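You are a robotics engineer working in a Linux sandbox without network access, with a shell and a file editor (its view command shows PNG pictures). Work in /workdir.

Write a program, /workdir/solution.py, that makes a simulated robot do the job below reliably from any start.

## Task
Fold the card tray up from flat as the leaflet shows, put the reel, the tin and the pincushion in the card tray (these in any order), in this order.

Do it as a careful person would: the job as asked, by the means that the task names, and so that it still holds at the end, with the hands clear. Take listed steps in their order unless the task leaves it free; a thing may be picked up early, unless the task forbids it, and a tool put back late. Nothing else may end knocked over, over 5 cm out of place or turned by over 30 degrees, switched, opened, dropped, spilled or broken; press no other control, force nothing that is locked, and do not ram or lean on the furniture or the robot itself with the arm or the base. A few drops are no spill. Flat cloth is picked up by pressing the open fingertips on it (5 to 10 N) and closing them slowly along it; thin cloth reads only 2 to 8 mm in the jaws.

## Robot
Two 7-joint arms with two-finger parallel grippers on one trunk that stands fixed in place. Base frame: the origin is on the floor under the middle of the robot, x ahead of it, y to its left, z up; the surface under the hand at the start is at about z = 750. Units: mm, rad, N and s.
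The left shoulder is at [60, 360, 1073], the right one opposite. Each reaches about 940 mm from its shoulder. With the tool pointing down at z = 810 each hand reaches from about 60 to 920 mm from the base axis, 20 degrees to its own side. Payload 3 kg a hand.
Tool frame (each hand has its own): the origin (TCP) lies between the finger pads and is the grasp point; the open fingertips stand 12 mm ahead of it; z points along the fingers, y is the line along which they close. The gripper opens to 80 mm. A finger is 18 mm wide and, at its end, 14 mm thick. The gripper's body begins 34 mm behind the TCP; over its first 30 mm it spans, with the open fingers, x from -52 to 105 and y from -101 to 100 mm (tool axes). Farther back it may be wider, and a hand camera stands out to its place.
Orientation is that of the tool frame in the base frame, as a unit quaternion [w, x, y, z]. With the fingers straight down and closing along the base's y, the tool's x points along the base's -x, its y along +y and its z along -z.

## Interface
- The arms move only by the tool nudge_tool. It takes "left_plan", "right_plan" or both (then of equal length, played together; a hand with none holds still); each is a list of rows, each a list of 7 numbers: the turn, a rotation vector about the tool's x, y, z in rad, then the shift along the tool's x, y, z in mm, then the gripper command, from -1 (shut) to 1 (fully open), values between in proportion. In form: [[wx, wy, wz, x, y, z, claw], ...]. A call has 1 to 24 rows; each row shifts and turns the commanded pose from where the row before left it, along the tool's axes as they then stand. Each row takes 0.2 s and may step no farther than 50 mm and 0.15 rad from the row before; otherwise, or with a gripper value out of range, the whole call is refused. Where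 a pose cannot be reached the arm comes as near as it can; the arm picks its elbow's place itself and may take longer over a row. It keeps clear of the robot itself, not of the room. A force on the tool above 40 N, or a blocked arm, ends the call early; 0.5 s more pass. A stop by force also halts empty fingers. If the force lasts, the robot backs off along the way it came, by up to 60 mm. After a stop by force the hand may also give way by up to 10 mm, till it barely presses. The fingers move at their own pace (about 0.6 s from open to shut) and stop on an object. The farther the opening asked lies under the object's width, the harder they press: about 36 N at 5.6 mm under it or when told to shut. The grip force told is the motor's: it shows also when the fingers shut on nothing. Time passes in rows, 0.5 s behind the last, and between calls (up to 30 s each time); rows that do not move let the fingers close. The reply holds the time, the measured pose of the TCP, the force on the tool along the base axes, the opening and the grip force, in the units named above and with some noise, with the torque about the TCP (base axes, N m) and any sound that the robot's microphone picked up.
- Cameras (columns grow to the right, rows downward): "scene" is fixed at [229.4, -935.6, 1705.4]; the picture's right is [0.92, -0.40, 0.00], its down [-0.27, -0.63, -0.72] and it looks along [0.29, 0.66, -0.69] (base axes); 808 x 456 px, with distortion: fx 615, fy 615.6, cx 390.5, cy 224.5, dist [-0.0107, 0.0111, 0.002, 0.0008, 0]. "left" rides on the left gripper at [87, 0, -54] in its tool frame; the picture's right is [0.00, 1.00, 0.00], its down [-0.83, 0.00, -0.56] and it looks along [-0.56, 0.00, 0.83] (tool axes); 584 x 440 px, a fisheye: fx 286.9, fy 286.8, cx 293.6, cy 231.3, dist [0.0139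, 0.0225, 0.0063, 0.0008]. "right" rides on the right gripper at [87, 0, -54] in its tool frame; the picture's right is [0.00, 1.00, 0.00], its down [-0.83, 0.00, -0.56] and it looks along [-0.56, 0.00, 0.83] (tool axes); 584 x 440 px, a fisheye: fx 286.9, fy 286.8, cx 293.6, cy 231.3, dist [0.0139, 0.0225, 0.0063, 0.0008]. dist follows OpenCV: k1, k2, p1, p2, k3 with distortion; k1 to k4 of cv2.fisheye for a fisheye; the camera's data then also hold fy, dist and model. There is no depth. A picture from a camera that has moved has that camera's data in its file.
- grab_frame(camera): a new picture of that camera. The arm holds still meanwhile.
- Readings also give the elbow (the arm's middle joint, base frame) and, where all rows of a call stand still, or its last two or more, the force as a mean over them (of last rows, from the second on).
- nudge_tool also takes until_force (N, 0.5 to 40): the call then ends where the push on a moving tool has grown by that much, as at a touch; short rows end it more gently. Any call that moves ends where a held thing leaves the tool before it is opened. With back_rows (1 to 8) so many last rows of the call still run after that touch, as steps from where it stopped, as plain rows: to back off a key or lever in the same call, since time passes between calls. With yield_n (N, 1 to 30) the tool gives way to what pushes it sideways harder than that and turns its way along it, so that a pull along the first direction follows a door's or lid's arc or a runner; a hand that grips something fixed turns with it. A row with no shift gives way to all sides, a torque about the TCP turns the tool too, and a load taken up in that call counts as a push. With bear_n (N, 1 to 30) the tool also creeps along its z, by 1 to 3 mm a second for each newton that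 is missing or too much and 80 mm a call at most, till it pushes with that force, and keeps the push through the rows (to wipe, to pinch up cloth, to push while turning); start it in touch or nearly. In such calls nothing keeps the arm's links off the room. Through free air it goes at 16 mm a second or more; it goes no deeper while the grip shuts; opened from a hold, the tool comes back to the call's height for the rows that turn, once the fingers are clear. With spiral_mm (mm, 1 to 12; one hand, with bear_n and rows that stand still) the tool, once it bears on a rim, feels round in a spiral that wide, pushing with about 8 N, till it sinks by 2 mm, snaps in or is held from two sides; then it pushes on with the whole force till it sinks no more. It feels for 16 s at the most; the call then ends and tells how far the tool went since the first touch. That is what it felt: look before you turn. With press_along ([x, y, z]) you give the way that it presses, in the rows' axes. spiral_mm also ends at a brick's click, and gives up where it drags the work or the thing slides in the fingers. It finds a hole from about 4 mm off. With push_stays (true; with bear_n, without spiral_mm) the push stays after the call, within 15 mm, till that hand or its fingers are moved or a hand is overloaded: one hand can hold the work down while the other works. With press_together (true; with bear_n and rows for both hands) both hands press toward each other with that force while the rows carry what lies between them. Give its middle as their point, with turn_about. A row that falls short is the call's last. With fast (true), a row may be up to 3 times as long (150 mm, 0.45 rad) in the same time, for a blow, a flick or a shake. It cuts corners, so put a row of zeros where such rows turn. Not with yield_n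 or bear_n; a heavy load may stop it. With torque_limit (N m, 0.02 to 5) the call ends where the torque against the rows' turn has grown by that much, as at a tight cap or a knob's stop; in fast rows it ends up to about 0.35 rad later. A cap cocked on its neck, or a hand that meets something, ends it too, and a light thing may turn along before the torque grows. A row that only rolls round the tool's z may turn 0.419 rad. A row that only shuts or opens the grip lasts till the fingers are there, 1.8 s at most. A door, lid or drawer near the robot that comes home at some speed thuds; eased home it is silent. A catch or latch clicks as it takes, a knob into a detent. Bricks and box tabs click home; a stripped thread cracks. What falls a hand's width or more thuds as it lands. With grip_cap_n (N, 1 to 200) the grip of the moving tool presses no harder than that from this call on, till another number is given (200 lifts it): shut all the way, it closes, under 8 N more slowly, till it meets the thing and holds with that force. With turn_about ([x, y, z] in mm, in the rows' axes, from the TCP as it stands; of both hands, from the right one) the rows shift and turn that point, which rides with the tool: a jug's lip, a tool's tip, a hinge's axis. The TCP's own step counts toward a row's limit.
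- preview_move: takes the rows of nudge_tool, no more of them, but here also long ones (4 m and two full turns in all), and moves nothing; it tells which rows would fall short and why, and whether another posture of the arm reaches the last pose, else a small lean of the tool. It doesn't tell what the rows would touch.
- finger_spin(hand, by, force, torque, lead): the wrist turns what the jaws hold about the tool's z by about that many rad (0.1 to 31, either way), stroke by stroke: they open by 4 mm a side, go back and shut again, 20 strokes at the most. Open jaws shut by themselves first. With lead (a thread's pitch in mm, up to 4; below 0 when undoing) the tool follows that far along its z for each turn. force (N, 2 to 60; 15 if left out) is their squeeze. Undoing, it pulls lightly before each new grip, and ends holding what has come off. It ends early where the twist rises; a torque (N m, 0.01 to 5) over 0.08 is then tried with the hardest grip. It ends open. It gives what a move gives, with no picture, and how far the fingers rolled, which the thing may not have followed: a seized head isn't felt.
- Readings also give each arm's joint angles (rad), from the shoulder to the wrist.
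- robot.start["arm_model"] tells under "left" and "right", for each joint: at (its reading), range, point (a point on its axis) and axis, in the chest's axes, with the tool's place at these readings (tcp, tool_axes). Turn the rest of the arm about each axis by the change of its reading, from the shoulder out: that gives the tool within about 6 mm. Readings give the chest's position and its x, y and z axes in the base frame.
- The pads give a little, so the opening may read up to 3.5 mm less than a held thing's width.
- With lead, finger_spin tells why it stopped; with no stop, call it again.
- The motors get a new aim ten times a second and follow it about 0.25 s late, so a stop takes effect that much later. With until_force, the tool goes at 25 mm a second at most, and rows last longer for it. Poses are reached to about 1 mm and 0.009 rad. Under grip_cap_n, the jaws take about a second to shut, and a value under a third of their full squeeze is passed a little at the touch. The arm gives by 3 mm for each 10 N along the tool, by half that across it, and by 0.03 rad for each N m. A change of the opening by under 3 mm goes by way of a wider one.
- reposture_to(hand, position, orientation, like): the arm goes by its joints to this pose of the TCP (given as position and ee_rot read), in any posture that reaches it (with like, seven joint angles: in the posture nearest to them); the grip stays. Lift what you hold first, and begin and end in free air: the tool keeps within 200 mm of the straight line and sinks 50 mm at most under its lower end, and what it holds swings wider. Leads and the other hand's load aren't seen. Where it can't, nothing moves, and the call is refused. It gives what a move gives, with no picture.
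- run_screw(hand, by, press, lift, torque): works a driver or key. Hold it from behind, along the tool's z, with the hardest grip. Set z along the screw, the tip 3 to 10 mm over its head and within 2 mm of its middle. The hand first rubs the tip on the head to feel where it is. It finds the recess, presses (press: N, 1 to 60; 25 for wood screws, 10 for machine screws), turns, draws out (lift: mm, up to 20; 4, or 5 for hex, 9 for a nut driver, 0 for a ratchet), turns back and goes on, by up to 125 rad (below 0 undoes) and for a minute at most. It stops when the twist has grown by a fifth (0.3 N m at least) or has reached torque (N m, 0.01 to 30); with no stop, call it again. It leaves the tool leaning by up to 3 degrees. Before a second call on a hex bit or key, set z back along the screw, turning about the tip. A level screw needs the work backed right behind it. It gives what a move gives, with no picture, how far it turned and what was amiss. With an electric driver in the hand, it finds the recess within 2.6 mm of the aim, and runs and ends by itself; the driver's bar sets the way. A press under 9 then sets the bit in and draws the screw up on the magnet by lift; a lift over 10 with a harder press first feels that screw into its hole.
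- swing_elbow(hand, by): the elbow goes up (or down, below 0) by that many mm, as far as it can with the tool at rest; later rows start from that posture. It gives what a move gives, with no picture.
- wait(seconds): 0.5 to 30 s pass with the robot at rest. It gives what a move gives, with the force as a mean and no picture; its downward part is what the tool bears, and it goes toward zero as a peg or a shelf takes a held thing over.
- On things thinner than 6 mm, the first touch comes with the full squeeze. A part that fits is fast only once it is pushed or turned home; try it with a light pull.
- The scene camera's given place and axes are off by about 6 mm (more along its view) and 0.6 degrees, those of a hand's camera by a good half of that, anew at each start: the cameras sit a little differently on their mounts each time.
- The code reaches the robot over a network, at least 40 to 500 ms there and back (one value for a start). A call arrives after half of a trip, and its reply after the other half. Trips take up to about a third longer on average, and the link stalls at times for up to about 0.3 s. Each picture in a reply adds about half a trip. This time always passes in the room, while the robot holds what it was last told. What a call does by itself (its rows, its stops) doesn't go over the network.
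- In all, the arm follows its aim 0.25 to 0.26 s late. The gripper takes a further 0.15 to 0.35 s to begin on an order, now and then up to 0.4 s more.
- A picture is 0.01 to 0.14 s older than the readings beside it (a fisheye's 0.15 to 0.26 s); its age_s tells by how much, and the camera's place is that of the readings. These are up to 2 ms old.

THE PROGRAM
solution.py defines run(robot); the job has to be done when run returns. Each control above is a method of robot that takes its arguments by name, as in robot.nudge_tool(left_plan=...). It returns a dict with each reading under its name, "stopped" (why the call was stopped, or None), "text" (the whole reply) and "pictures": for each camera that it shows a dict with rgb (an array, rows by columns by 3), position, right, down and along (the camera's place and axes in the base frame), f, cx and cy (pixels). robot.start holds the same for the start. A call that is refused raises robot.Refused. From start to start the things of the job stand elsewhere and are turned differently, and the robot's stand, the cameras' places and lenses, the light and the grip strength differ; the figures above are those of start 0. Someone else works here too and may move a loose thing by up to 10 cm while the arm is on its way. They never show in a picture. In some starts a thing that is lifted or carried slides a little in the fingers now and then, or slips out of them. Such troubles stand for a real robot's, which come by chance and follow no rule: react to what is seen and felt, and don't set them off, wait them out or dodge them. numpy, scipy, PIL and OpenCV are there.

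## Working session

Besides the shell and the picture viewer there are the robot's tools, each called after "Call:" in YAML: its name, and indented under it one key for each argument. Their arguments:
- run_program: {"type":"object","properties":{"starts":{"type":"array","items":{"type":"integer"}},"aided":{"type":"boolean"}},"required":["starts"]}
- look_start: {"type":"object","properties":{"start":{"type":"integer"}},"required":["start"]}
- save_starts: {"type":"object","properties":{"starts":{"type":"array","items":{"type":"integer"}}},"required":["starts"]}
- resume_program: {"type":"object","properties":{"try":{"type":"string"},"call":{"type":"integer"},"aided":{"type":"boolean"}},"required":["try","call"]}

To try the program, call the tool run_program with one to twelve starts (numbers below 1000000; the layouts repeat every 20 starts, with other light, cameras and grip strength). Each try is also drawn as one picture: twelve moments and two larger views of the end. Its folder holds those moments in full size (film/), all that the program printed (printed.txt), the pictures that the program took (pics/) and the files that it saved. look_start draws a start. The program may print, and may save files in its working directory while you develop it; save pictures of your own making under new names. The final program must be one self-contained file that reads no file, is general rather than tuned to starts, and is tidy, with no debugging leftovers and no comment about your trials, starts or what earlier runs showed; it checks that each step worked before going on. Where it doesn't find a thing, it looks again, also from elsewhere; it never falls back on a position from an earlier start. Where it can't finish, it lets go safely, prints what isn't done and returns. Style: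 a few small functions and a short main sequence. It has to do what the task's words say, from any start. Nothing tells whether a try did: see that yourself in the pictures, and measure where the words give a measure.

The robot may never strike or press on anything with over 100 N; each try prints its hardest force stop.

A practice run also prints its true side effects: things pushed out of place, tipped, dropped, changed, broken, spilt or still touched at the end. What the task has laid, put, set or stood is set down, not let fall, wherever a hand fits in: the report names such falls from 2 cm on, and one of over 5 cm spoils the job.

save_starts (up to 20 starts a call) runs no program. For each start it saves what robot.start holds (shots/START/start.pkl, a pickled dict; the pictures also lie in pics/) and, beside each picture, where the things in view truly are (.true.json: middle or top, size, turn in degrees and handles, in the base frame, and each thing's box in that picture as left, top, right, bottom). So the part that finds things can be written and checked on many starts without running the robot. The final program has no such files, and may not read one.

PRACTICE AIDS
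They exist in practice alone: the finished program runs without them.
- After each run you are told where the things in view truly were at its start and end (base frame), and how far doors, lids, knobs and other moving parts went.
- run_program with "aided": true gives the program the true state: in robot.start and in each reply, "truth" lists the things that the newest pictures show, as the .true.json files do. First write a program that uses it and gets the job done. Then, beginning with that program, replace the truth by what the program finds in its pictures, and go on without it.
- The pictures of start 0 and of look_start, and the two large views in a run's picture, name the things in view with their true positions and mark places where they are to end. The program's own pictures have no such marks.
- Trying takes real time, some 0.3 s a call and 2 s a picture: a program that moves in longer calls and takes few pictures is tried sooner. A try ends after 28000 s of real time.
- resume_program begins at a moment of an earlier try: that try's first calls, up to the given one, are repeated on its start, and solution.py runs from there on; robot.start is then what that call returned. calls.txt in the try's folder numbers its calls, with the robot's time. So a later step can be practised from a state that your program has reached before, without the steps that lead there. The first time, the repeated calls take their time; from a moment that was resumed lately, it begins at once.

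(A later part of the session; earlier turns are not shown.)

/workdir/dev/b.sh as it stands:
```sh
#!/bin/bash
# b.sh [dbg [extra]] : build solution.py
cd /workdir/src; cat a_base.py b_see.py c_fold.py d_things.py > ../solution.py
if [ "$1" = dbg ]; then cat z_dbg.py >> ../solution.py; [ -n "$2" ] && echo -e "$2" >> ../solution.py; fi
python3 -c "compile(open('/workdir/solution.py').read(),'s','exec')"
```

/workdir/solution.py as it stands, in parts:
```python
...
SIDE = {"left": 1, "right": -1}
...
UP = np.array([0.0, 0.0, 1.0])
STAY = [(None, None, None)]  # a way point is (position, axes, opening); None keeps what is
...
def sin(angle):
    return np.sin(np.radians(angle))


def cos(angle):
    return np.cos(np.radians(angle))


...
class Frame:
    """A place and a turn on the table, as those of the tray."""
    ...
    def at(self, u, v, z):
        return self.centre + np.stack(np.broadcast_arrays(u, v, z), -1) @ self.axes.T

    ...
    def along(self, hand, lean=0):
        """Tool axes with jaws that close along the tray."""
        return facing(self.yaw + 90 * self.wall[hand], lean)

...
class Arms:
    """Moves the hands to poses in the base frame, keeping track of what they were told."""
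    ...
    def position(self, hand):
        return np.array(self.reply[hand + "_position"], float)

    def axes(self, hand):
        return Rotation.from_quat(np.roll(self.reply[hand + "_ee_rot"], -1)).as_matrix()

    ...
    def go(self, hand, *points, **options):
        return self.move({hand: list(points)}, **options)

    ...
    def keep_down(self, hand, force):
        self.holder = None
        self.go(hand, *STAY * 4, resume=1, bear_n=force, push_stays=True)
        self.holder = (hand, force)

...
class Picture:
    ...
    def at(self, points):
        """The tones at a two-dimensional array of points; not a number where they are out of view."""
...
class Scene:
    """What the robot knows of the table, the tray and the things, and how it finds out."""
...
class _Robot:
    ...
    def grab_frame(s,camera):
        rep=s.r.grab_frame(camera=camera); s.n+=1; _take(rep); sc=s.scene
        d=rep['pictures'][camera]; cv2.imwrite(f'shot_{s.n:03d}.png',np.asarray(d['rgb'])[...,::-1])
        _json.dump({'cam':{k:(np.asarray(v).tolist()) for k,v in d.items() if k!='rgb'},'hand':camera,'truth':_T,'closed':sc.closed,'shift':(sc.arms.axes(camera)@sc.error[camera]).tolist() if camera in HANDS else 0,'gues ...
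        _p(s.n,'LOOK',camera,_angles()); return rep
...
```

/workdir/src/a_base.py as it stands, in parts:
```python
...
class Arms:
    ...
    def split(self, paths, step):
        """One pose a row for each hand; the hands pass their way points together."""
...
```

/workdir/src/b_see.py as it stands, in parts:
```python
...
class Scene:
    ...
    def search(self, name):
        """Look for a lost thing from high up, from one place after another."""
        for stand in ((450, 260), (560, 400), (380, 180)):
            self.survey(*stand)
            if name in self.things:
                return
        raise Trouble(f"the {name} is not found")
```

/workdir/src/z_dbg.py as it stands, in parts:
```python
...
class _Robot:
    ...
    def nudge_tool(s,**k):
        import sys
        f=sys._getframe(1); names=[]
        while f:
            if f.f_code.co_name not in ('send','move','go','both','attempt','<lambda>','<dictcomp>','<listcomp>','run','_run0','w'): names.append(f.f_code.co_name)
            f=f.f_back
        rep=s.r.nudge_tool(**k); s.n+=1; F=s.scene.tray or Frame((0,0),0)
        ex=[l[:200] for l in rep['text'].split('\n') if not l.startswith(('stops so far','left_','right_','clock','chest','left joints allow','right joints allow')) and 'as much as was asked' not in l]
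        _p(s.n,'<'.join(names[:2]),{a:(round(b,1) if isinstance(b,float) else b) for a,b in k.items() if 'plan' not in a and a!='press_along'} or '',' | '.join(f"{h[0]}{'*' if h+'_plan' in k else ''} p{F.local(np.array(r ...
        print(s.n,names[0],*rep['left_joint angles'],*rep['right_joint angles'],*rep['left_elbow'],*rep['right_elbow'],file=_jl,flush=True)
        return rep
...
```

```bash
cd /workdir; n=$(grep -n "===== close_end" runs/050_start19/log.txt | head -1 | cut -d: -f1); sed -n "$n,+75p" runs/050_start19/log.txt | grep -v SHOWS | sed -E 's/ e[0-9]+//g; s/<close_end//' | cut -c1-170; cat runs/052_start19/log.txt | cut -c1-170 | head -40
```

```text
===== close_end ['right'] t 375.3 {'reel': array([ 434., -384.]), 'tin': array([ 348., -244.]), 'pincushion': array([475.8, 349.7])}
204 travel<look  l p[ 266.  -224.5  230.2] F[ 0.7 -0.4  0.2] w0.0 | r* p[  0.1   0.2 200.7] F[ 1.1 -0.5 -0.2] w79.9 
205 grab<look  l p[ 266.1 -224.5  230.3] F[-0.4  1.  -0.6] w0.0 | r* p[  0.2   0.3 200.6] F[-0.  -0.5 -0.3] w79.9 
206 LOOK right BW=70 FW=77 LBE=78 LFE=85 RBE=84 RFE=81
   FIT 15 [412.3 -64.5] 129.2 0.64  err [0.1 0.8] 0.2
207 travel<hold_wall  l* p[ 78.3 -74.8 129.5] F[ 0.9  0.5 -0.2] w60.2 | r* p[-250.6   -1.7  137.8] F[0.4 0.2 0.3] w0.0 
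208 reposture left [0.35, 0.15, 0.36, 2.46, -0.11, 0.54, -0.09] -> [0.7, 0.14, 0.03, 2.47, -0.01, 0.54, -0.16] err [ 0.2 -0.4  0.3] dt 1.5  
209 hold_wall  l* p[ 80.3 -72.9  84.5] F[-0.1  0.8 -0.4] w60.2 | r p[-250.5   -1.4  137.7] F[ 0.6 -1.   0.4] w0.0 
210 lower<hold_wall {'until_force': 8} l* p[ 77.8 -66.9  31.4] F[ 0.6  0.1 -1.2] w60.2 | r p[-250.7   -1.5  137.5] F[-0.   0.8 -0.2] w0.0 
211 hold_wall  l* p[ 77.8 -67.   32.3] F[0.  0.  2.7] w2.7 | r p[-250.7   -1.4  137.6] F[ 0.  -0.3  0.2] w0.0 
212 keep_down<hold_wall {'bear_n': 14, 'push_stays': True} l* p[ 77.8 -67.   32.2] F[ 5.7  0.1 17.2] w2.7 | r p[-250.5   -1.3  137.7] F[-0.1 -0.2  0.5] w0.0 
213 start_flap  l p[ 77.7 -67.   32.2] F[ 5.4  1.7 15.3] w2.7 | r* p[-252.    -1.6   70. ] F[-0.8  0.3  0.3] w0.0 
214 lower<start_flap {'until_force': 8} l p[ 77.5 -67.   32.2] F[ 3.9 -1.  14. ] w2.7 | r* p[-249.     0.7   16. ] F[-0.6  0.7  0.1] w0.0 
215 touch_table<start_flap {'until_force': 2} l p[ 77.5 -67.   32.1] F[ 1.4 -0.4 11.4] w2.7 | r* p[-249.5    0.7   12.4] F[ 0.2  0.2 -0.4] w0.0 
216 press<start_flap {'bear_n': 6} l p[ 77.4 -66.8  32.1] F[ 3.9  0.  13.9] w2.7 | r* p[-241.4    0.7   13.1] F[-5.8 -0.5 -0.7] w0.0 
217 press<start_flap {'bear_n': 9} l p[ 77.8 -67.   32. ] F[ 5.4  0.1 11.3] w2.7 | r* p[-237.1    1.2   34.8] F[-8.4  2.6  1.3] w0.0 
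218 press<start_flap {'bear_n': 9} l p[ 77.9 -67.1  32. ] F[ 5.1 -0.2 15.2] w2.7 | r* p[-226.     1.1   52.6] F[-6.6  1.   3.5] w0.0 
219 press<start_flap {'bear_n': 9} l p[ 77.8 -67.2  31.9] F[ 4.2 -0.1 11.3] w2.7 | r* p[-210.5    1.    64.9] F[-5.1  2.5  5.6] w0.0 
220 start_flap  l p[ 77.7 -67.2  31.9] F[ 4.  -0.6 14.6] w2.7 | r* p[-253.5   -0.9   33.3] F[0.5 0.6 1. ] w0.0 
221 raise_flap  l p[ 77.6 -67.2  31.8] F[ 2.4 -0.3 13.4] w2.7 | r* p[-240.7    0.9   15.7] F[-0.  -0.6  0.6] w0.0 
222 raise_flap  l p[ 77.5 -67.   31.7] F[ 3.  -0.6 10.3] w2.7 | r* p[-118.    -0.3  113.3] F[-1.6 -0.4  2. ] w0.0 
223 raise_flap  l p[ 77.4 -66.9  31.6] F[ 3.7 -0.4 16.5] w2.7 | r* p[-86.4   1.4 112.9] F[-1.1 -0.5  1.1] w0.0 
224 raise_flap  l p[ 77.3 -66.9  31.6] F[ 1.6 -1.  11.1] w2.7 | r* p[-111.7    0.7   84.8] F[-0.9 -1.3  1.8] w60.1 
225 raise_flap  l p[ 77.3 -66.9  31.5] F[ 2.6 -0.7 14.4] w2.7 | r* p[-96.5   0.1  72.5] F[ 1.  -0.3  2.6] w47.5 
226 draw_walls_in  l* p[ 77.9 -66.6  26.3] F[ 0.1 -0.3  0.4] w39.7 | r p[-96.9   0.   72.4] F[-0.   0.4  3.5] w47.5 
227 rise<draw_walls_in  l* p[ 77.4 -67.2  88.5] F[ 1.  -1.2 -0.6] w39.7 | r p[-97.1   0.1  72.3] F[ 0.3 -0.6  2.1] w47.2 
228 draw_walls_in  l* p[107.8   1.7  80.3] F[ 0.6 -0.1  0.1] w79.7 | r p[-97.2  -0.1  72.3] F[ 0.  -0.8  1.6] w47.2 
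229 draw_walls_in {'bear_n': 7} l* p[106.6   0.8  73.8] F[ 1.2 -1.8  7. ] w79.3 | r p[-97.2  -0.1  72.3] F[-0.4  0.2  2.9] w47.2 
230 draw_walls_in  l* p[107.1   0.4  72.9] F[ 0.5 -1.7  8.2] w69.9 | r p[-97.2  -0.1  72.3] F[-0.7 -1.2  1.3] w47.2 
231 keep_down<draw_walls_in {'bear_n': 10, 'push_stays': True} l* p[107.1   0.4  72.8] F[ 2.2 -1.  10.3] w70.0 | r p[-97.2  -0.   72.3] F[ 0.4 -0.5  1.7] w47.2 
232 draw_walls_in  l* p[107.6   0.6  71.2] F[-0.3 -0.9  8.4] w59.6 | r p[-97.1  -0.1  72.3] F[ 0.8 -0.8  1.8] w47.2 
233 keep_down<draw_walls_in {'bear_n': 10, 'push_stays': True} l* p[107.7   0.7  71.2] F[ 0.7 -0.4 11. ] w59.3 | r p[-97.1  -0.1  72.3] F[ 0.4 -0.7  2.5] w47.2 
234 draw_walls_in  l* p[108.    1.1  69.8] F[ 0.4 -0.6  6.7] w48.0 | r p[-97.1  -0.1  72.3] F[ 0.6 -0.1  1.6] w47.2 
235 keep_down<draw_walls_in {'bear_n': 10, 'push_stays': True} l* p[107.9   1.1  69.6] F[ 0.5 -1.2  9.5] w47.4 | r p[-97.2  -0.   72.3] F[0.  0.2 2.8] w47.2 
236 tuck_flap  l p[107.9   1.1  69.6] F[ 0.3 -1.  10.4] w47.4 | r* p[-95.8  -0.7  63. ] F[ 0.8 -0.4  1.9] w42.2 
237 tuck_flap  l p[107.9   1.1  69.6] F[ 1.4  0.  10.3] w47.3 | r* p[-96.7   1.2  55.6] F[-0.6  1.1  2.1] w34.3 
238 tuck_flap  l p[107.7   1.2  69.4] F[-0.4 -0.5  8.3] w48.1 | r* p[-98.6   1.3  48.1] F[3.8 1.  2.1] w24.5 
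239 tuck_flap  l p[107.9   1.5  68.9] F[ 3.1  2.7 10.8] w48.1 | r* p[-105.     1.8   45.6] F[-4.3 -1.   1.6] w12.0 
240 tuck_flap {'grip_cap_n': 200} l p[107.9   1.5  68.9] F[ 2.2  2.7 10.9] w47.7 | r* p[-106.1    1.6   45.5] F[-6.1  0.2  2.4] w10.4 
241 tuck_flap {'grip_cap_n': 9} l p[107.9   1.4  68.9] F[ 2.7  2.5 11.1] w47.5 | r* p[-106.4    1.6   45.4] F[-7.3  0.7  2.2] w9.3 
242 tuck_flap {'bear_n': 10} l p[107.9   1.4  68.9] F[ 2.5  1.7 10.6] w47.5 | r* p[-106.7    1.6   45.1] F[-5.8  2.   9. ] w8.6 
243 tuck_flap {'bear_n': 19} l p[107.9   1.4  68.9] F[2.4 1.1 9.5] w47.5 | r* p[-106.7    1.6   44.7] F[-5.3  6.8 18.5] w8.6 
244 tuck_flap {'bear_n': 27} l p[107.6   0.9  68.9] F[ 0.5 -0.   9.8] w48.2 | r* p[-106.3    0.1   38. ] F[-5.5  1.5 18.1] w8.7 
245 tuck_flap {'bear_n': 2} l p[107.8   0.8  68.8] F[ 2.2 -0.2  9.6] w48.1 | r* p[-106.     1.3   37.9] F[-6.6 -0.7  1.4] w8.7 
246 tuck_flap {'grip_cap_n': 200} l p[107.9   0.8  68.8] F[ 1.1  0.  10.1] w48.1 | r* p[-106.     1.4   37.9] F[-6.3 -1.2  2.9] w8.7 
247 tuck_flap {'grip_cap_n': 9} l p[107.9   0.8  68.8] F[ 0.7 -1.  10.2] w48.3 | r* p[-106.     1.4   37.9] F[-4.7  0.5  2.7] w8.7 
248 tuck_flap {'bear_n': 10} l p[107.9   0.8  68.8] F[ 0.2 -0.  10.3] w48.3 | r* p[-105.9    1.3   37.9] F[-4.5  3.5  9.3] w8.7 
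249 tuck_flap {'bear_n': 19} l p[107.9   0.8  68.8] F[ 0.8  0.  10. ] w48.3 | r* p[-105.9    1.3   37.8] F[-3.7  4.5 17.6] w8.7 
250 tuck_flap {'bear_n': 27} l p[107.9   0.6  69. ] F[ 0.8 -0.6  1.6] w48.3 | r* p[-105.9    0.5   33.5] F[-1.1 -1.5  0.1] w8.7 ['stopped in row 5 (left hand): the force 
251 keep_down<tuck_flap {'bear_n': 10, 'push_stays': True} l* p[107.    0.7  68.8] F[ 1.4 -0.5  9.5] w48.2 | r p[-105.9    0.5   33.7] F[-0.8 -0.8 -0.7] w8.7 
252 tuck_flap {'bear_n': 27} l p[107.    0.7  68.8] F[ 2.3 -0.5  9.2] w48.1 | r* p[-105.8    0.1   33.3] F[-0.9  7.8 17.6] w8.7 
253 tuck_flap {'bear_n': 2} l p[106.9   0.7  68.8] F[ 2.1 -0.4  9.5] w48.1 | r* p[-105.8   -0.    33.3] F[-4.9  1.4  2.5] w8.7 
254 tuck_flap {'grip_cap_n': 200} l p[106.9   0.5  68.9] F[1.3 1.1 9.4] w48.1 | r* p[-105.8   -0.    33.3] F[-4.   0.5  1.8] w8.7 
255 tuck_flap {'grip_cap_n': 9} l p[106.9   0.5  68.9] F[ 1.8 -0.   9.6] w48.1 | r* p[-105.8   -0.1   33.3] F[-5.2  1.8  1.5] w8.7 
256 tuck_flap {'bear_n': 10} l p[106.9   0.5  68.9] F[1.8 0.7 8.8] w47.9 | r* p[-105.7   -0.4   33.1] F[-1.2  3.8 10.3] w8.7 
257 tuck_flap {'bear_n': 19} l p[106.9   0.5  68.9] F[1.  0.4 8.8] w47.9 | r* p[-105.7   -0.5   32.9] F[-2.8  3.8 16.4] w8.7 
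258 tuck_flap {'bear_n': 27} l p[106.9   0.5  68.9] F[ 0.4 -0.5  8.4] w47.9 | r* p[-105.6   -1.5   29.4] F[-2.6  8.6 27.3] w8.7 
259 tuck_flap {'bear_n': 2} l p[106.9   0.5  68.8] F[0.9 1.3 9.6] w47.9 | r* p[-105.6   -1.3   29.5] F[-4.1 -0.7  1.1] w8.7 
260 tuck_flap {'grip_cap_n': 200} l p[107.    0.5  68.8] F[0.8 1.7 9.4] w47.9 | r* p[-105.5   -1.2   29.5] F[-3.5  0.3  1.3] w8.7 
261 tuck_flap {'grip_cap_n': 9} l p[107.    0.5  68.8] F[1.  1.1 9. ] w47.9 | r* p[-105.5   -1.2   29.5] F[-4.3 -0.6  2.1] w8.7 
262 tuck_flap {'bear_n': 10} l p[107.    0.5  68.8] F[ 0.3  0.9 10.1] w47.9 | r* p[-105.4   -1.3   29.5] F[-3.1  1.5 10.1] w8.7 
263 tuck_flap {'bear_n': 19} l p[107.1   0.4  68.8] F[0.1 1.1 9.5] w47.9 | r* p[-105.4   -1.3   29.5] F[-3.1  4.1 17.7] w8.7 
264 tuck_flap {'bear_n': 27} l p[107.1   0.4  68.8] F[0.6 0.6 8.8] w47.9 | r* p[-105.4   -1.4   29.4] F[-3.3  7.8 27.7] w8.7 
265 tuck_flap {'bear_n': 2} l p[107.1   0.3  68.8] F[1.  0.2 8.5] w47.9 | r* p[-105.3   -1.3   29.4] F[-3.2 -1.   0.6] w8.7 
266 tuck_flap {'grip_cap_n': 200} l p[107.1   0.3  68.8] F[ 0.7  1.1 10.3] w47.9 | r* p[-105.3   -1.3   29.4] F[-4.7 -1.5  2.5] w8.7 
267 tuck_flap {'grip_cap_n': 9} l p[107.1   0.3  68.8] F[ 0.7  1.9 10.2] w47.9 | r* p[-105.3   -1.3   29.4] F[-4.1 -1.3  2. ] w8.7 
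268 tuck_flap {'bear_n': 10} l p[107.1   0.3  68.8] F[1.9 0.9 9.9] w47.9 | r* p[-105.3   -1.3   29.4] F[-2.2  0.9 10. ] w8.7 
269 tuck_flap {'bear_n': 19} l p[107.1   0.3  68.8] F[ 2.   1.5 10. ] w47.9 | r* p[-105.3   -1.3   29.4] F[-1.   5.4 17.3] w8.7 
270 tuck_flap {'bear_n': 27} l p[107.1   0.3  68.8] F[ 0.9 -0.1  9.5] w47.9 | r* p[-105.3   -1.4   29.3] F[-3.2  8.  27.5] w9.1 
271 tuck_flap {'bear_n': 2} l p[106.6   0.4  68.8] F[2.3 0.2 9.8] w47.7 | r* p[-105.2   -1.3   29.3] F[-4.6 -0.7  2.3] w9.1 
   TROUBLE the tabs have not clicked
272 let_go<let_go_safely {'grip_cap_n': 200} l p[106.6   0.4  68.8] F[1.8 0.3 9.7] w47.7 | r* p[-105.7   -0.9   29.9] F[ 0.5 -1.8  3.7] w29.0 
273 rise<let_go  l p[105.7   0.3  68.2] F[-0.8  1.2 10.1] w47.6 | r* p[-105.2   -0.3  140.2] F[ 0.6 -0.4  0.7] w29.0 
1 LOOK scene FW=86 LBE=74 LFE=83 RBE=90 RFE=90 RIW=119 ROW=90 RWT=59
2 LOOK left FW=86 LBE=74 LFE=83 RBE=90 RFE=90 RIW=119 ROW=90 RWT=59
3 LOOK right BW=86 FW=86 LBE=74 LFE=83 RBE=90 RFE=90 RIW=119 ROW=90 RWT=59
```

```bash
cd /workdir; n=$(grep -n "===== close_end" runs/050_start19/log.txt | head -1 | cut -d: -f1); sed -n "$n,+200p" runs/050_start19/log.txt | grep -E "LOOK|TROUBLE|=====" | cut -c1-170; cat runs/050_start19/printed.txt; python3 - <<'E'
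import json,glob
f=sorted(glob.glob('/workdir/runs/052_start19/shot_*.json'))[0]
d=json.load(open(f))
for n,t in d['truth'].items():
    if 'card' in n: print(n,{k:v for k,v in t.items() if k not in('name','box')})
E
```

```text
===== close_end ['right'] t 375.3 {'reel': array([ 434., -384.]), 'tin': array([ 348., -244.]), 'pincushion': array([475.8, 349.7])}
206 LOOK right BW=70 FW=77 LBE=78 LFE=85 RBE=84 RFE=81
   TROUBLE the tabs have not clicked
278 LOOK right BW=75 FW=77 LBE=71 LFE=80 RBE=84 RFE=82 RIW=72 ROW=50 RWT=35
   TROUBLE the flap has slipped off the fingers
296 LOOK right BW=75 FW=76 LBE=71 LFE=80 RBE=84 RFE=82 RIW=72 ROW=51 RWT=35
   TROUBLE the flap has slipped off the fingers
315 LOOK right BW=75 FW=76 LBE=71 LFE=80 RBE=84 RFE=82 RIW=72 ROW=51 RWT=35
===== set_aside ['tin'] t 568.9 {'reel': array([ 434., -384.]), 'tin': array([ 348., -244.]), 'pincushion': array([475.8, 349.7])}
318 LOOK right BW=75 FW=76 LBE=71 LFE=80 RBE=84 RFE=82 RIW=72 ROW=51 RWT=35
322 LOOK right BW=75 FW=76 LBE=71 LFE=80 RBE=84 RFE=82 RIW=72 ROW=51 RWT=35
334 LOOK right BW=75 FW=76 LBE=71 LFE=80 RBE=84? RFE=82 RIW=71 ROW=51 RWT=35
338 LOOK right BW=75 FW=76 LBE=71 LFE=80 RBE=84 RFE=82 RIW=71 ROW=51 RWT=35
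   TROUBLE the flap has slipped off the fingers
356 LOOK right BW=75 FW=76 LBE=71 LFE=80 RBE=84 RFE=81 RIW=71 ROW=51 RWT=35
   TROUBLE the flap has slipped off the fingers
close_end: the tabs have not clicked
close_end: the flap has slipped off the fingers
close_end: the flap has slipped off the fingers
close_end: the flap has slipped off the fingers
close_end: the flap has slipped off the fingers
close_end: the flap has slipped off the fingers
Not done: the tray is not folded; the reel is not in the tray; the tin is not in the tray; the pincushion is not in the tray
card tray {'centre': [413.0, -66.0, 751.0], 'size': [216.0, 133.0, 3.0], 'yaw': -51.0, 'tilt': 0, 'foot_top_z': [750.0, 753.0]}
card tray inside {'top': [416.0, -64.0, 753.0], 'size': [172.0, 106.0], 'yaw': -51.0}
card tray right inner wall {'centre': [477.0, -145.0, 784.0], 'handles': [[477.0, -145.0, 764.0]], 'moves': 'turns', 'axis': [-0.78, -0.63, 0.0], 'pivot': [477.0, -145.0, 813.0], 'now': 119.7, 'shut_open': [90.0, 0.0]}
card tray right outer wall {'centre': [481.0, -150.0, 781.0], 'moves': 'turns', 'axis': [-0.78, -0.63, 0.0], 'pivot': [481.0, -150.0, 751.0], 'now': 90.4, 'shut_open': [90.0, 0.0]}
card tray right wall top {'centre': [479.0, -147.0, 811.0], 'moves': 'turns', 'axis': [-0.78, -0.63, 0.0], 'pivot': [481.0, -150.0, 809.0], 'now': 59.8, 'shut_open': [90.0, 0.0]}
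card tray right front ear {'centre': [449.0, -172.0, 781.0], 'handles': [[469.0, -156.0, 779.0]], 'moves': 'turns', 'axis': [-0.05, -0.04, 1.0], 'pivot': [426.0, -191.0, 781.0], 'now': 90.0, 'shut_open': [90.0, 0.0]}
card tray right back ear {'centre': [509.0, -123.0, 781.0], 'handles': [[490.0, -139.0, 778.0]], 'moves': 'turns', 'axis': [-0.04, -0.04, -1.0], 'pivot': [532.0, -104.0, 781.0], 'now': 90.0, 'shut_open': [90.0, 0.0]}
card tray left front ear {'centre': [315.0, -7.0, 781.0], 'handles': [[332.0, 11.0, 779.0]], 'moves': 'turns', 'axis': [0.05, 0.04, -1.0], 'pivot': [294.0, -28.0, 781.0], 'now': 83.6, 'shut_open': [90.0, 0.0]}
card tray left back ear {'centre': [372.0, 46.0, 781.0], 'handles': [[350.0, 36.0, 778.0]], 'moves': 'turns', 'axis': [0.04, 0.04, 1.0], 'pivot': [400.0, 58.0, 781.0], 'now': 74.5, 'shut_open': [90.0, 0.0]}
card tray left outer wall {'centre': [326.0, 40.0, 752.0], 'moves': 'turns', 'axis': [0.78, 0.63, 0.0], 'pivot': [345.0, 18.0, 751.0], 'now': 0.1, 'shut_open': [90.0, 0.0]}
card tray left wall top {'centre': [306.0, 66.0, 752.0], 'moves': 'turns', 'axis': [0.78, 0.63, 0.0], 'pivot': [308.0, 63.0, 752.0], 'now': -0.0, 'shut_open': [90.0, 0.0]}
card tray left inner wall {'centre': [286.0, 90.0, 752.0], 'handles': [[273.0, 106.0, 752.0]], 'moves': 'turns', 'axis': [0.78, 0.63, 0.0], 'pivot': [304.0, 68.0, 752.0], 'now': -0.0, 'shut_open': [90.0, 0.0]}
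card tray front wall {'centre': [360.0, -109.0, 781.0], 'moves': 'turns', 'axis': [-0.63, 0.78, 0.0], 'pivot': [361.0, -108.0, 751.0], 'now': 86.5, 'shut_open': [90.0, 0.0]}
```

```bash
cd /workdir; for d in runs/04[68]_start* runs/050_start*; do echo "## $d"; grep -E "tuck_flap" $d/log.txt | sed -E 's/ e[0-9]+//g; s/<close_end//' | python3 -c "
import sys,re
out=[]
for l in sys.stdin:
    m=re.search(r'[lr]\* p\[([^\]]*)\] F\[([^\]]*)\] w([\d.]+)',l)
    if 'keep_down' in l or not m: continue
    p=[float(x) for x in m[1].split()];F=[float(x) for x in m[2].split()]
    o=re.search(r'\{.(\w)\w+.: (\d+)',l)
    k=(o[1]+o[2]) if o else '-'
    if k in('-',) and p[2]>50: continue
    if k in ('g9','b10','b2') and 'click' not in l: continue
    out.append(f'{k}:u{abs(p[0]):.0f},z{p[2]:.0f},w{m[3]}'+(' CLICK|' if 'click' in l else ''))
print(' '.join(out)[:1100])
"; done
```

```text
## runs/046_start15

## runs/046_start16

## runs/046_start19

## runs/046_start9
-:u99,z49,w23.2 -:u101,z46,w15.7 g200:u101,z46,w15.6 b19:u102,z44,w16.4 b27:u101,z33,w19.2 g200:u105,z34,w9.1 b19:u104,z28,w9.2 CLICK| b27:u104,z27,w9.9 -:u98,z49,w24.5 -:u99,z49,w24.0 -:u103,z46,w16.9 g200:u103,z46,w16.8 b19:u102,z45,w17.8 b27:u101,z36,w20.2 g200:u103,z37,w16.4 b19:u102,z34,w17.2 b27:u102,z28,w17.3 g200:u103,z28,w16.0 b19:u104,z28,w15.5 b27:u103,z28,w15.5 g200:u104,z28,w14.2 b19:u104,z28,w14.4 b27:u104,z28,w14.5 g200:u106,z29,w9.3 b19:u105,z28,w9.6 CLICK| b27:u105,z27,w9.4
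## runs/048_start12
-:u99,z47,w24.3 -:u101,z47,w15.7 -:u102,z46,w10.9 g200:u103,z46,w8.9 b19:u104,z37,w9.0 b27:u103,z30,w9.1 g200:u103,z29,w8.8 b19:u103,z29,w9.2 b27:u103,z29,w9.2 g200:u103,z29,w9.0 b19:u103,z29,w9.3 b27:u103,z28,w9.3 g200:u103,z28,w9.4 b19:u103,z28,w9.2 b27:u103,z28,w9.2 g200:u103,z28,w9.3 b19:u103,z28,w9.8 CLICK| b27:u103,z28,w9.8
## runs/048_start15
-:u99,z48,w23.5 -:u101,z47,w10.7 g200:u102,z46,w9.1 b19:u103,z38,w9.1 b27:u103,z29,w9.2 g200:u103,z29,w9.1 b19:u103,z29,w8.9 b27:u103,z28,w9.5 g200:u103,z28,w8.9 b19:u103,z28,w9.3 b27:u104,z28,w9.3 CLICK| -:u99,z48,w24.8 -:u102,z48,w16.5 g200:u102,z48,w16.4 b19:u102,z48,w16.8 b27:u101,z44,w18.1 g200:u103,z44,w16.1 b19:u103,z44,w16.4 b27:u102,z36,w18.4 g200:u106,z37,w9.0 b19:u105,z32,w9.5 CLICK| b27:u106,z28,w9.5
## runs/048_start16
-:u100,z49,w23.1 -:u103,z45,w9.1 g200:u103,z45,w9.1 b19:u104,z36,w9.3 b27:u104,z28,w9.3 CLICK| -:u99,z49,w24.1 -:u103,z47,w9.3 g200:u104,z46,w8.6 b19:u104,z39,w9.2 b27:u103,z29,w9.2 g200:u103,z29,w8.6 b19:u103,z29,w9.0 b27:u103,z28,w9.6 g200:u103,z28,w8.8 b19:u103,z28,w9.4 b27:u103,z28,w9.4 CLICK|
## runs/048_start19

## runs/050_start1
-:u100,z48,w25.0 -:u102,z48,w16.3 g200:u102,z48,w16.3 b19:u102,z48,w16.8 b27:u101,z44,w18.9 g200:u104,z44,w13.9 b19:u105,z40,w14.4 b27:u104,z28,w15.9 g200:u107,z29,w8.9 b19:u107,z28,w9.5 CLICK| b27:u107,z27,w9.5 -:u99,z49,w24.2 -:u101,z47,w16.9 g200:u102,z47,w16.6 b19:u101,z47,w17.4 b27:u100,z41,w19.2 g200:u105,z41,w8.8 b10:u105,z40,w9.6 CLICK| b19:u104,z32,w9.6 b27:u104,z27,w9.6
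## runs/050_start12
-:u99,z48,w22.8 -:u101,z48,w15.7 g200:u101,z48,w15.7 b19:u101,z48,w16.5 b27:u100,z41,w18.9 g200:u104,z42,w13.0 b19:u104,z36,w12.5 b27:u105,z28,w12.1 g200:u106,z29,w9.1 g200:u106,z29,w9.1 b19:u105,z28,w9.3 CLICK| b27:u105,z27,w9.3
## runs/050_start13
-:u99,z48,w24.5 -:u103,z45,w9.5 g200:u104,z44,w8.9 b19:u104,z40,w9.3 b27:u104,z30,w9.3 g200:u104,z30,w9.1 b19:u104,z29,w9.2 b27:u104,z28,w9.3 g200:u104,z28,w9.1 b19:u104,z28,w9.5 b27:u104,z28,w9.5 CLICK| -:u99,z49,w24.5 -:u103,z47,w12.7 g200:u104,z47,w10.1 b19:u105,z39,w9.2 b27:u105,z29,w9.2 g200:u105,z30,w8.9 b19:u105,z29,w9.2 b27:u105,z29,w9.2 g200:u105,z29,w8.9 b19:u105,z28,w9.4 b27:u105,z28,w9.5 CLICK|
## runs/050_start19
-:u99,z48,w24.5 -:u105,z46,w12.0 g200:u106,z46,w10.4 b19:u107,z45,w8.6 b27:u106,z38,w8.7 g200:u106,z38,w8.7 b19:u106,z38,w8.7 b27:u106,z34,w8.7 b27:u106,z33,w8.7 g200:u106,z33,w8.7 b19:u106,z33,w8.7 b27:u106,z29,w8.7 g200:u106,z30,w8.7 b19:u105,z30,w8.7 b27:u105,z29,w8.7 g200:u105,z29,w8.7 b19:u105,z29,w8.7 b27:u105,z29,w9.1
```

```bash
cd /workdir; cat dev/x3.py; cat > dev/x6.py <<'E'

def peek(robot): robot.grab_frame(camera='scene')
def _run0(robot):
    scene=Scene(Arms(robot)); arms=scene.arms; tray=scene.tray=Frame((412.3,-64.5),129.2); hand='right'
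    arms.aim['right']=(tray.at(-104.5,0,45),tray.along(hand),0)
    arms.aim['right']=(arms.position(hand)-0.3*arms.force(hand)[2]*UP,arms.axes(hand),0)
    arms.keep_down('left',10)
    peek(robot)
    for cap in (4,):
        arms.go(hand, *STAY * 4, resume=2, grip_cap_n=cap); peek(robot)
        for force in (10, 19, 19, 29, 29, 2):
            arms.go(hand, *STAY * 5, resume=2, bear_n=force); peek(robot)
E
dev/b.sh dbg; cat dev/x6.py >> solution.py
```

```text
VERBOSE=True
def _run0(robot):
    scene=Scene(Arms(robot)); scene.tray=Frame((430,-111),126.4); scene.flat=False; scene.closed=['right']
    scene.things={}
    scene.locate_tray()
    attempt(close_end,scene,'left')
    scene.locate_tray()
```

Call:
resume_program:
  try: "050_start19"
  call: 243
  aided: true

```text
start 19: the program ran to its end; ended at 469 s after 18 calls; force stops 1, the hardest at 40 N; side effects: kit tray left front ear is still touched; kit tray left back ear is still touched; kit tray right side is still touched; kit tray right inner is still touched; kit tray right roll is still touched; picture: runs/054_start19/film.png
truly, at the start (base frame, mm): card tray middle [469.0, 57.0, 751.0], turned -71.0 degrees; reel middle [433.0, -280.0, 774.0], turned 157.0 degrees; card tray inside top [473.0, 59.0, 753.0], turned -71.0 degrees; tin middle [354.0, -244.0, 764.0], turned -71.0 degrees; pincushion middle [462.0, 339.0, 767.0], turned 63.0 degrees; card tray left back ear middle [513.0, 216.0, 751.0], turned to 0.0 degrees (shut 90.0, open 0.0); card tray back wall middle [559.0, 89.0, 751.0], turned to 0.0 degrees (shut 90.0, open 0.0); card tray left outer wall middle [423.0, 187.0, 751.0], turned to 0.0 degrees (shut 90.0, open 0.0); card tray left wall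 top middle [413.0, 218.0, 751.0], turned to 0.0 degrees (shut 90.0, open 0.0); card tray left inner wall middle [402.0, 248.0, 751.0], turned to 0.0 degrees (shut 90.0, open 0.0); card tray right inner wall middle [535.0, -133.0, 751.0], turned to 0.0 degrees (shut 90.0, open 0.0); leaflet middle [748.0, 42.0, 883.0], turned -92.0 degrees; card tray right wall top middle [525.0, -103.0, 751.0], turned to 0.0 degrees (shut 90.0, open 0.0); card tray left front ear middle [335.0, 154.0, 751.0], turned to 0.0 degrees (shut 90.0, open 0.0); card tray right outer wall middle [514.0, -72.0, 751.0], turned to 0.0 degrees (shut 90.0, open 0.0); card tray front wall middle [378.0, 26.0, 751.0], turned to 0.0 degrees (shut 90.0, open 0.0)
truly, at the end (base frame, mm): card tray middle [412.0, -66.0, 751.0], turned -51.0 degrees; card tray inside top [415.0, -63.0, 753.0], turned -51.0 degrees; pincushion middle [481.0, 362.0, 767.0], turned 63.0 degrees; card tray right outer wall middle [480.0, -150.0, 781.0], turned to 90.3 degrees (shut 90.0, open 0.0); card tray right inner wall middle [476.0, -145.0, 784.0], turned to 117.0 degrees (shut 90.0, open 0.0); card tray right wall top middle [478.0, -147.0, 811.0], turned to 62.7 degrees (shut 90.0, open 0.0); card tray right back ear middle [508.0, -124.0, 780.0], turned to 89.8 degrees (shut 90.0, open 0.0); card tray right front ear middle [449.0, -171.0, 780.0], turned to 89.8 degrees (shut 90.0, open 0.0); card tray left front ear middle [315.0, -5.0, 780.0], turned to 84.1 degrees (shut 90.0, open 0.0); card tray left back ear middle [372.0, 46.0, 780.0], turned to 75.8 degrees (shut 90.0, open 0.0); card tray left outer wall middle [326.0, 41.0, 752.0], turned to 0.4 degrees (shut 90.0, open 0.0); card tray left wall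 top middle [306.0, 67.0, 752.0], turned to -0.0 degrees (shut 90.0, open 0.0); card tray left inner wall middle [286.0, 91.0, 752.0], turned to -0.0 degrees (shut 90.0, open 0.0); card tray back wall middle [465.0, -23.0, 781.0], turned to 87.7 degrees (shut 90.0, open 0.0); card tray front wall middle [360.0, -108.0, 781.0], turned to 87.7 degrees (shut 90.0, open 0.0); leaflet middle [748.0, 42.0, 883.0], turned -92.0 degrees
truly, parts that move: card tray left back ear turns from 90 (shut) to 0 (open) degrees: 0 at the start, 0 to 76.6 on the way, 75.8 at the end; card tray back wall turns from 90 (shut) to 0 (open) degrees: 0 at the start, 0 to 87.7 on the way, 87.7 at the end; card tray left outer wall turns from 90 (shut) to 0 (open) degrees: 0 at the start, 0 to 0.4 on the way, 0.4 at the end; card tray left wall top turns from 90 (shut) to 0 (open) degrees: 0 at the start, 0 to 0 on the way, -0 at the end; card tray left inner wall turns from 90 (shut) to 0 (open) degrees: 0 at the start, 0 to 0 on the way, -0 at the end; card tray right inner wall turns from 90 (shut) to 0 (open) degrees: 0 at the start, 0 to 119.8 on the way, 117 at the end; card tray right wall top turns from 90 (shut) to 0 (open) degrees: 0 at the start, 0 to 62.7 on the way, 62.7 at the end; card tray left front ear turns from 90 (shut) to 0 (open) degrees: 0 at the start, 0 to 84.6 on the way, 84.1 at the end
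```

```bash
cd /workdir; cat $(ls -d runs/* | tail -1)/log.txt | sed -E 's/ e[0-9]+//g; s/<module><_run_code//' | cut -c1-200
```

```text
1 keep_down<<module> {'bear_n': 10, 'push_stays': True} l* p[108.1   1.4  68.9] F[ 1.8  0.5 10.1] w47.6 | r p[-106.7    1.3   44.7] F[-5.4  7.  20.3] w8.8 
2 LOOK scene BW=86 FW=86 LBE=74 LFE=83 RBE=90 RFE=90 RIW=119 ROW=90 RWT=60
3  {'grip_cap_n': 4} l p[108.    1.3  68.9] F[1.9 1.1 9.7] w47.6 | r* p[-106.6    1.3   44.7] F[-5.6  6.3 18.7] w8.8 
4 LOOK scene BW=86 FW=86 LBE=74 LFE=83 RBE=90 RFE=90 RIW=119 ROW=90 RWT=60
5  {'bear_n': 10} l p[108.    1.3  68.8] F[ 2.2  0.3 10.9] w47.6 | r* p[-106.6    1.1   44.7] F[-6.2  3.4  9.9] w8.8 
6 LOOK scene BW=86 FW=86 LBE=74 LFE=83 RBE=90 RFE=90 RIW=119 ROW=90 RWT=60
7  {'bear_n': 19} l p[108.    1.3  68.9] F[ 1.6  0.8 10.6] w47.6 | r* p[-106.5    1.1   44.6] F[-5.5  5.3 17.6] w8.8 
8 LOOK scene BW=86 FW=86 LBE=74 LFE=83 RBE=90 RFE=90 RIW=119 ROW=90 RWT=60
9  {'bear_n': 19} l p[108.    1.2  68.9] F[1.1 0.8 9.9] w47.6 | r* p[-106.5    0.9   44.5] F[-5.4  3.1 15.4] w8.8 
10 LOOK scene BW=86 FW=86 LBE=74 LFE=83 RBE=90 RFE=90 RIW=119 ROW=90 RWT=60
11  {'bear_n': 29} l p[107.4   1.1  68.8] F[0.1 0.2 9.4] w48.4 | r* p[-105.5    0.    35.6] F[-5.9  1.2 20.6] w8.9 
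12 LOOK scene BW=87 FW=86 LBE=74 LFE=83 RBE=90 RFE=90 RIW=118 ROW=90 RWT=61
13  {'bear_n': 29} l p[107.2   0.9  68.8] F[-1.3  0.6  0.1] w48.4 | r* p[-105.4   -0.4   30.8] F[-0.8  0.5 -0.5] w8.9 ['stopped in row 4 (left hand): the force on the tool passed its limit at 40 N (th
14 keep_down<<module> {'bear_n': 10, 'push_stays': True} l* p[106.1   1.   68.4] F[0.3 1.5 9.4] w48.2 | r p[-105.3   -0.5   31.2] F[ 0.3 -0.1 -0.5] w8.9 
15  {'bear_n': 29} l p[105.9   0.9  68.4] F[ 0.7  1.  10.9] w48.3 | r* p[-105.6   -0.5   29.6] F[ 4.6  4.7 24.2] w8.9 
16 LOOK scene BW=87 FW=87 LBE=76 LFE=84 RBE=89 RFE=89 RIW=117 ROW=90 RWT=62
17  {'bear_n': 2} l p[105.7   0.8  68.4] F[-0.5  1.2  9.6] w48.3 | r* p[-105.9    0.3   29.5] F[ 4.1 -1.6  2.6] w8.9 
18 LOOK scene BW=87 FW=87 LBE=75 LFE=84 RBE=89 RFE=89 RIW=117 ROW=90 RWT=62
```

```bash
cd /workdir; sed -i "s/ w{rep\[h+'_grip_width'\]} e{rep\[h+'_elbow'\]\[2\]-750:.0f}/ w{rep[h+'_grip_width']} g{rep[h+'_finger_force']:.0f}/" src/z_dbg.py; cat > dev/x6.py <<'E'

def peek(robot): robot.grab_frame(camera='scene')
def _run0(robot):
    scene=Scene(Arms(robot)); arms=scene.arms; tray=scene.tray=Frame((412.3,-64.5),129.2); hand='right'
    arms.aim['right']=(arms.position(hand)-0.3*arms.force(hand)[2]*UP,arms.axes(hand),0)
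    arms.keep_down('left',10)
    arms.go(hand, *STAY * 4, bear_n=2)
    arms.go(hand,(None,None,15), *STAY * 2,grip_cap_n=200); peek(robot)
    arms.go(hand,(None,None,11), *STAY * 2); peek(robot)
    for force in (10, 19, 19, 29, 29, 2):
        arms.go(hand, *STAY * 5, resume=2, bear_n=force); peek(robot)
E
dev/b.sh dbg; cat dev/x6.py >> solution.py
```

```text
(no output)
```

Call:
resume_program:
  try: "050_start19"
  call: 243
  aided: true

```text
start 19: the program ran to its end; ended at 472 s after 20 calls; force stops 0; side effects: kit tray left front ear is still touched; kit tray left back ear is still touched; kit tray right side is still touched; kit tray right inner is still touched; kit tray right roll is still touched; picture: runs/055_start19/film.png
truly, at the start (base frame, mm): card tray middle [469.0, 57.0, 751.0], turned -71.0 degrees; reel middle [433.0, -280.0, 774.0], turned 157.0 degrees; card tray inside top [473.0, 59.0, 753.0], turned -71.0 degrees; tin middle [354.0, -244.0, 764.0], turned -71.0 degrees; pincushion middle [462.0, 339.0, 767.0], turned 63.0 degrees; card tray left back ear middle [513.0, 216.0, 751.0], turned to 0.0 degrees (shut 90.0, open 0.0); card tray back wall middle [559.0, 89.0, 751.0], turned to 0.0 degrees (shut 90.0, open 0.0); card tray left outer wall middle [423.0, 187.0, 751.0], turned to 0.0 degrees (shut 90.0, open 0.0); card tray left wall top middle [413.0, 218.0, 751.0], turned to 0.0 degrees (shut 90.0, open 0.0); card tray left inner wall middle [402.0, 248.0, 751.0], turned to 0.0 degrees (shut 90.0, open 0.0); card tray right inner wall middle [535.0, -133.0, 751.0], turned to 0.0 degrees (shut 90.0, open 0.0); leaflet middle [748.0, 42.0, 883.0], turned -92.0 degrees; card tray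 right wall top middle [525.0, -103.0, 751.0], turned to 0.0 degrees (shut 90.0, open 0.0); card tray left front ear middle [335.0, 154.0, 751.0], turned to 0.0 degrees (shut 90.0, open 0.0); card tray right outer wall middle [514.0, -72.0, 751.0], turned to 0.0 degrees (shut 90.0, open 0.0); card tray front wall middle [378.0, 26.0, 751.0], turned to 0.0 degrees (shut 90.0, open 0.0)
truly, at the end (base frame, mm): card tray middle [413.0, -66.0, 751.0], turned -51.0 degrees; card tray inside top [416.0, -64.0, 753.0], turned -51.0 degrees; pincushion middle [481.0, 362.0, 767.0], turned 63.0 degrees; card tray right outer wall middle [482.0, -150.0, 781.0], turned to 89.8 degrees (shut 90.0, open 0.0); card tray right inner wall middle [477.0, -145.0, 783.0], turned to 107.4 degrees (shut 90.0, open 0.0); card tray right wall top middle [480.0, -148.0, 811.0], turned to 70.5 degrees (shut 90.0, open 0.0); card tray right front ear middle [450.0, -172.0, 780.0], turned to 89.6 degrees (shut 90.0, open 0.0); card tray right back ear middle [509.0, -124.0, 780.0], turned to 89.6 degrees (shut 90.0, open 0.0); card tray left front ear middle [315.0, -6.0, 780.0], turned to 83.0 degrees (shut 90.0, open 0.0); card tray left back ear middle [372.0, 46.0, 780.0], turned to 75.1 degrees (shut 90.0, open 0.0); card tray left outer wall middle [326.0, 40.0, 752.0], turned to 0.5 degrees (shut 90.0, open 0.0); card tray left wall top middle [306.0, 65.0, 752.0], turned to -0.0 degrees (shut 90.0, open 0.0); card tray left inner wall middle [286.0, 90.0, 752.0], turned to -0.0 degrees (shut 90.0, open 0.0); card tray front wall middle [361.0, -109.0, 781.0], turned to 87.7 degrees (shut 90.0, open 0.0); card tray back wall middle [466.0, -24.0, 781.0], turned to 87.7 degrees (shut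 90.0, open 0.0); leaflet middle [748.0, 42.0, 883.0], turned -92.0 degrees
truly, parts that move: card tray left back ear turns from 90 (shut) to 0 (open) degrees: 0 at the start, 0 to 76.6 on the way, 75.1 at the end; card tray back wall turns from 90 (shut) to 0 (open) degrees: 0 at the start, 0 to 87.7 on the way, 87.7 at the end; card tray left outer wall turns from 90 (shut) to 0 (open) degrees: 0 at the start, 0 to 0.5 on the way, 0.5 at the end; card tray left wall top turns from 90 (shut) to 0 (open) degrees: 0 at the start, 0 to 0 on the way, -0 at the end; card tray left inner wall turns from 90 (shut) to 0 (open) degrees: 0 at the start, 0 to 0 on the way, -0 at the end; card tray right inner wall turns from 90 (shut) to 0 (open) degrees: 0 at the start, 0 to 123 on the way, 107.4 at the end; card tray right wall top turns from 90 (shut) to 0 (open) degrees: 0 at the start, 0 to 70.6 on the way, 70.5 at the end; card tray left front ear turns from 90 (shut) to 0 (open) degrees: 0 at the start, 0 to 84.7 on the way, 83 at the end
```

```bash
cd /workdir; cat $(ls -d runs/* | tail -1)/log.txt | sed -E 's/ e[0-9]+//g; s/<module><_run_code//' | cut -c1-200
```

```text
1 keep_down<<module> {'bear_n': 10, 'push_stays': True} l* p[108.1   1.4  68.9] F[ 1.9  0.5 10.1] w47.6 g0 | r p[-106.7    1.3   44.7] F[-5.5  6.9 20.3] w8.8 g18 
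2  {'bear_n': 2} l p[108.    1.3  68.8] F[ 2.5  1.6 10.3] w47.6 g0 | r* p[-106.5    1.3   44.7] F[-6.5  0.1  0.7] w8.8 g19 
3  {'grip_cap_n': 200} l p[108.1   1.2  68.9] F[ 2.6  1.1 10.8] w47.5 g0 | r* p[-103.8    1.3   44.3] F[-1.3 -0.6  1.9] w15.5 g2 
4 LOOK scene BW=86 FW=86 LBE=74 LFE=83 RBE=89 RFE=89 RIW=116 ROW=90 RWT=50
5   l p[107.8   1.2  68.6] F[0.8 0.3 9.8] w47.7 g0 | r* p[-104.3    1.8   43.6] F[-3.  -0.3 -0.3] w11.5 g5 
6 LOOK scene BW=87 FW=86 LBE=76 LFE=84 RBE=90 RFE=90 RIW=123 ROW=90 RWT=50
7  {'bear_n': 10} l p[107.8   1.2  68.6] F[ 1.5 -0.4  9.3] w47.7 g0 | r* p[-104.4    1.3   37.6] F[-3.5 -0.2  5.4] w11.4 g5 
8 LOOK scene BW=87 FW=86 LBE=76 LFE=84 RBE=90 RFE=90 RIW=122 ROW=90 RWT=53
9  {'bear_n': 19} l p[107.8   1.4  68.6] F[ 0.6 -0.9  9.7] w47.4 g0 | r* p[-104.5    1.3   30.6] F[1.5 0.3 1.3] w23.0 g0 ['stopped in row 5 (right hand): the held thing left the tool; the commanded po
10  {'bear_n': 19} l p[107.7   1.5  68.5] F[-0.6 -0.1  9.3] w48.3 g0 | r* p[-105.6    1.    30.2] F[3.2 1.3 3.2] w11.4 g1 
11 LOOK scene BW=87 FW=87 LBE=75 LFE=83 RBE=90 RFE=90 RIW=121 ROW=90 RWT=54
12  {'bear_n': 19} l p[107.7   1.3  68.4] F[-0.8  0.6  9.2] w47.9 g0 | r* p[-106.1    0.5   29.4] F[ 3.6  3.8 18.9] w11.8 g2 
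13 LOOK scene BW=87 FW=87 LBE=75 LFE=83 RBE=89 RFE=89 RIW=113 ROW=90 RWT=63
14  {'bear_n': 29} l p[107.8   1.2  68.3] F[-0.8  0.9  9.3] w48.1 g0 | r* p[-106.     0.2   28.7] F[ 4.6  8.  29.5] w11.8 g4 
15 LOOK scene BW=87 FW=87 LBE=75 LFE=83 RBE=89 RFE=89 RIW=106 ROW=89 RWT=70
16  {'bear_n': 29} l p[107.9   1.2  68.3] F[-0.8 -1.   9.1] w48.1 g0 | r* p[-106.     0.2   28.7] F[ 4.4  8.2 30.1] w11.8 g4 
17 LOOK scene BW=87 FW=87 LBE=75 LFE=83 RBE=89 RFE=89 RIW=106 ROW=89 RWT=70
18  {'bear_n': 2} l p[107.9   1.2  68.3] F[1.2 1.3 9.4] w47.9 g0 | r* p[-106.4    1.1   29.3] F[ 1.6 -0.5  0.9] w10.9 g1 ['stopped in row 5 (right hand): the held thing left the tool; the commanded po
19  {'bear_n': 2} l p[107.9   1.2  68.2] F[-0.5  0.5  8.5] w47.8 g0 | r* p[-106.4    0.8   28.7] F[ 5.3  7.9 22. ] w11.4 g1 
20 LOOK scene BW=87 FW=87 LBE=75 LFE=83 RBE=89 RFE=89 RIW=107 ROW=89 RWT=70
```

```bash
cd /workdir; grep -h "left the tool" runs/055_start19/log.txt | cut -c150-500 | head -2; cat > dev/x6.py <<'E'

def peek(robot): robot.grab_frame(camera='scene')
def _run0(robot):
    scene=Scene(Arms(robot)); arms=scene.arms; tray=scene.tray=Frame((412.3,-64.5),129.2); hand='right'
    arms.aim['right']=(arms.position(hand)-0.3*arms.force(hand)[2]*UP,arms.axes(hand),0)
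    arms.keep_down('left',10)
    arms.go(hand, *STAY * 4, bear_n=2)
    arms.go(hand,(None,None,15), *STAY * 2,grip_cap_n=200)
    arms.go(hand,(tray.at(-104,0,32),None,None), *STAY * 2,step=4,resume=2); peek(robot)
    arms.go(hand, *STAY * 5, resume=2, bear_n=20); peek(robot)
    arms.go(hand,(None,None,8.5), *STAY * 2,resume=2); peek(robot)
    for force,lean in ((20,0),(30,0),(30,20),(30,20),(2,0)):
        along=[float(x) for x in (-UP*cos(lean)-SIDE[hand]*tray.u*sin(lean))@arms.aim[hand][1]]
        arms.go(hand, *STAY * 5, resume=2, bear_n=force,press_along=along); peek(robot)
E
dev/b.sh dbg; cat dev/x6.py >> solution.py
```

```text
in row 5 (right hand): the held thing left the tool; the commanded pose is now the measured one']
in row 5 (right hand): the held thing left the tool; the commanded pose is now the measured one']
```

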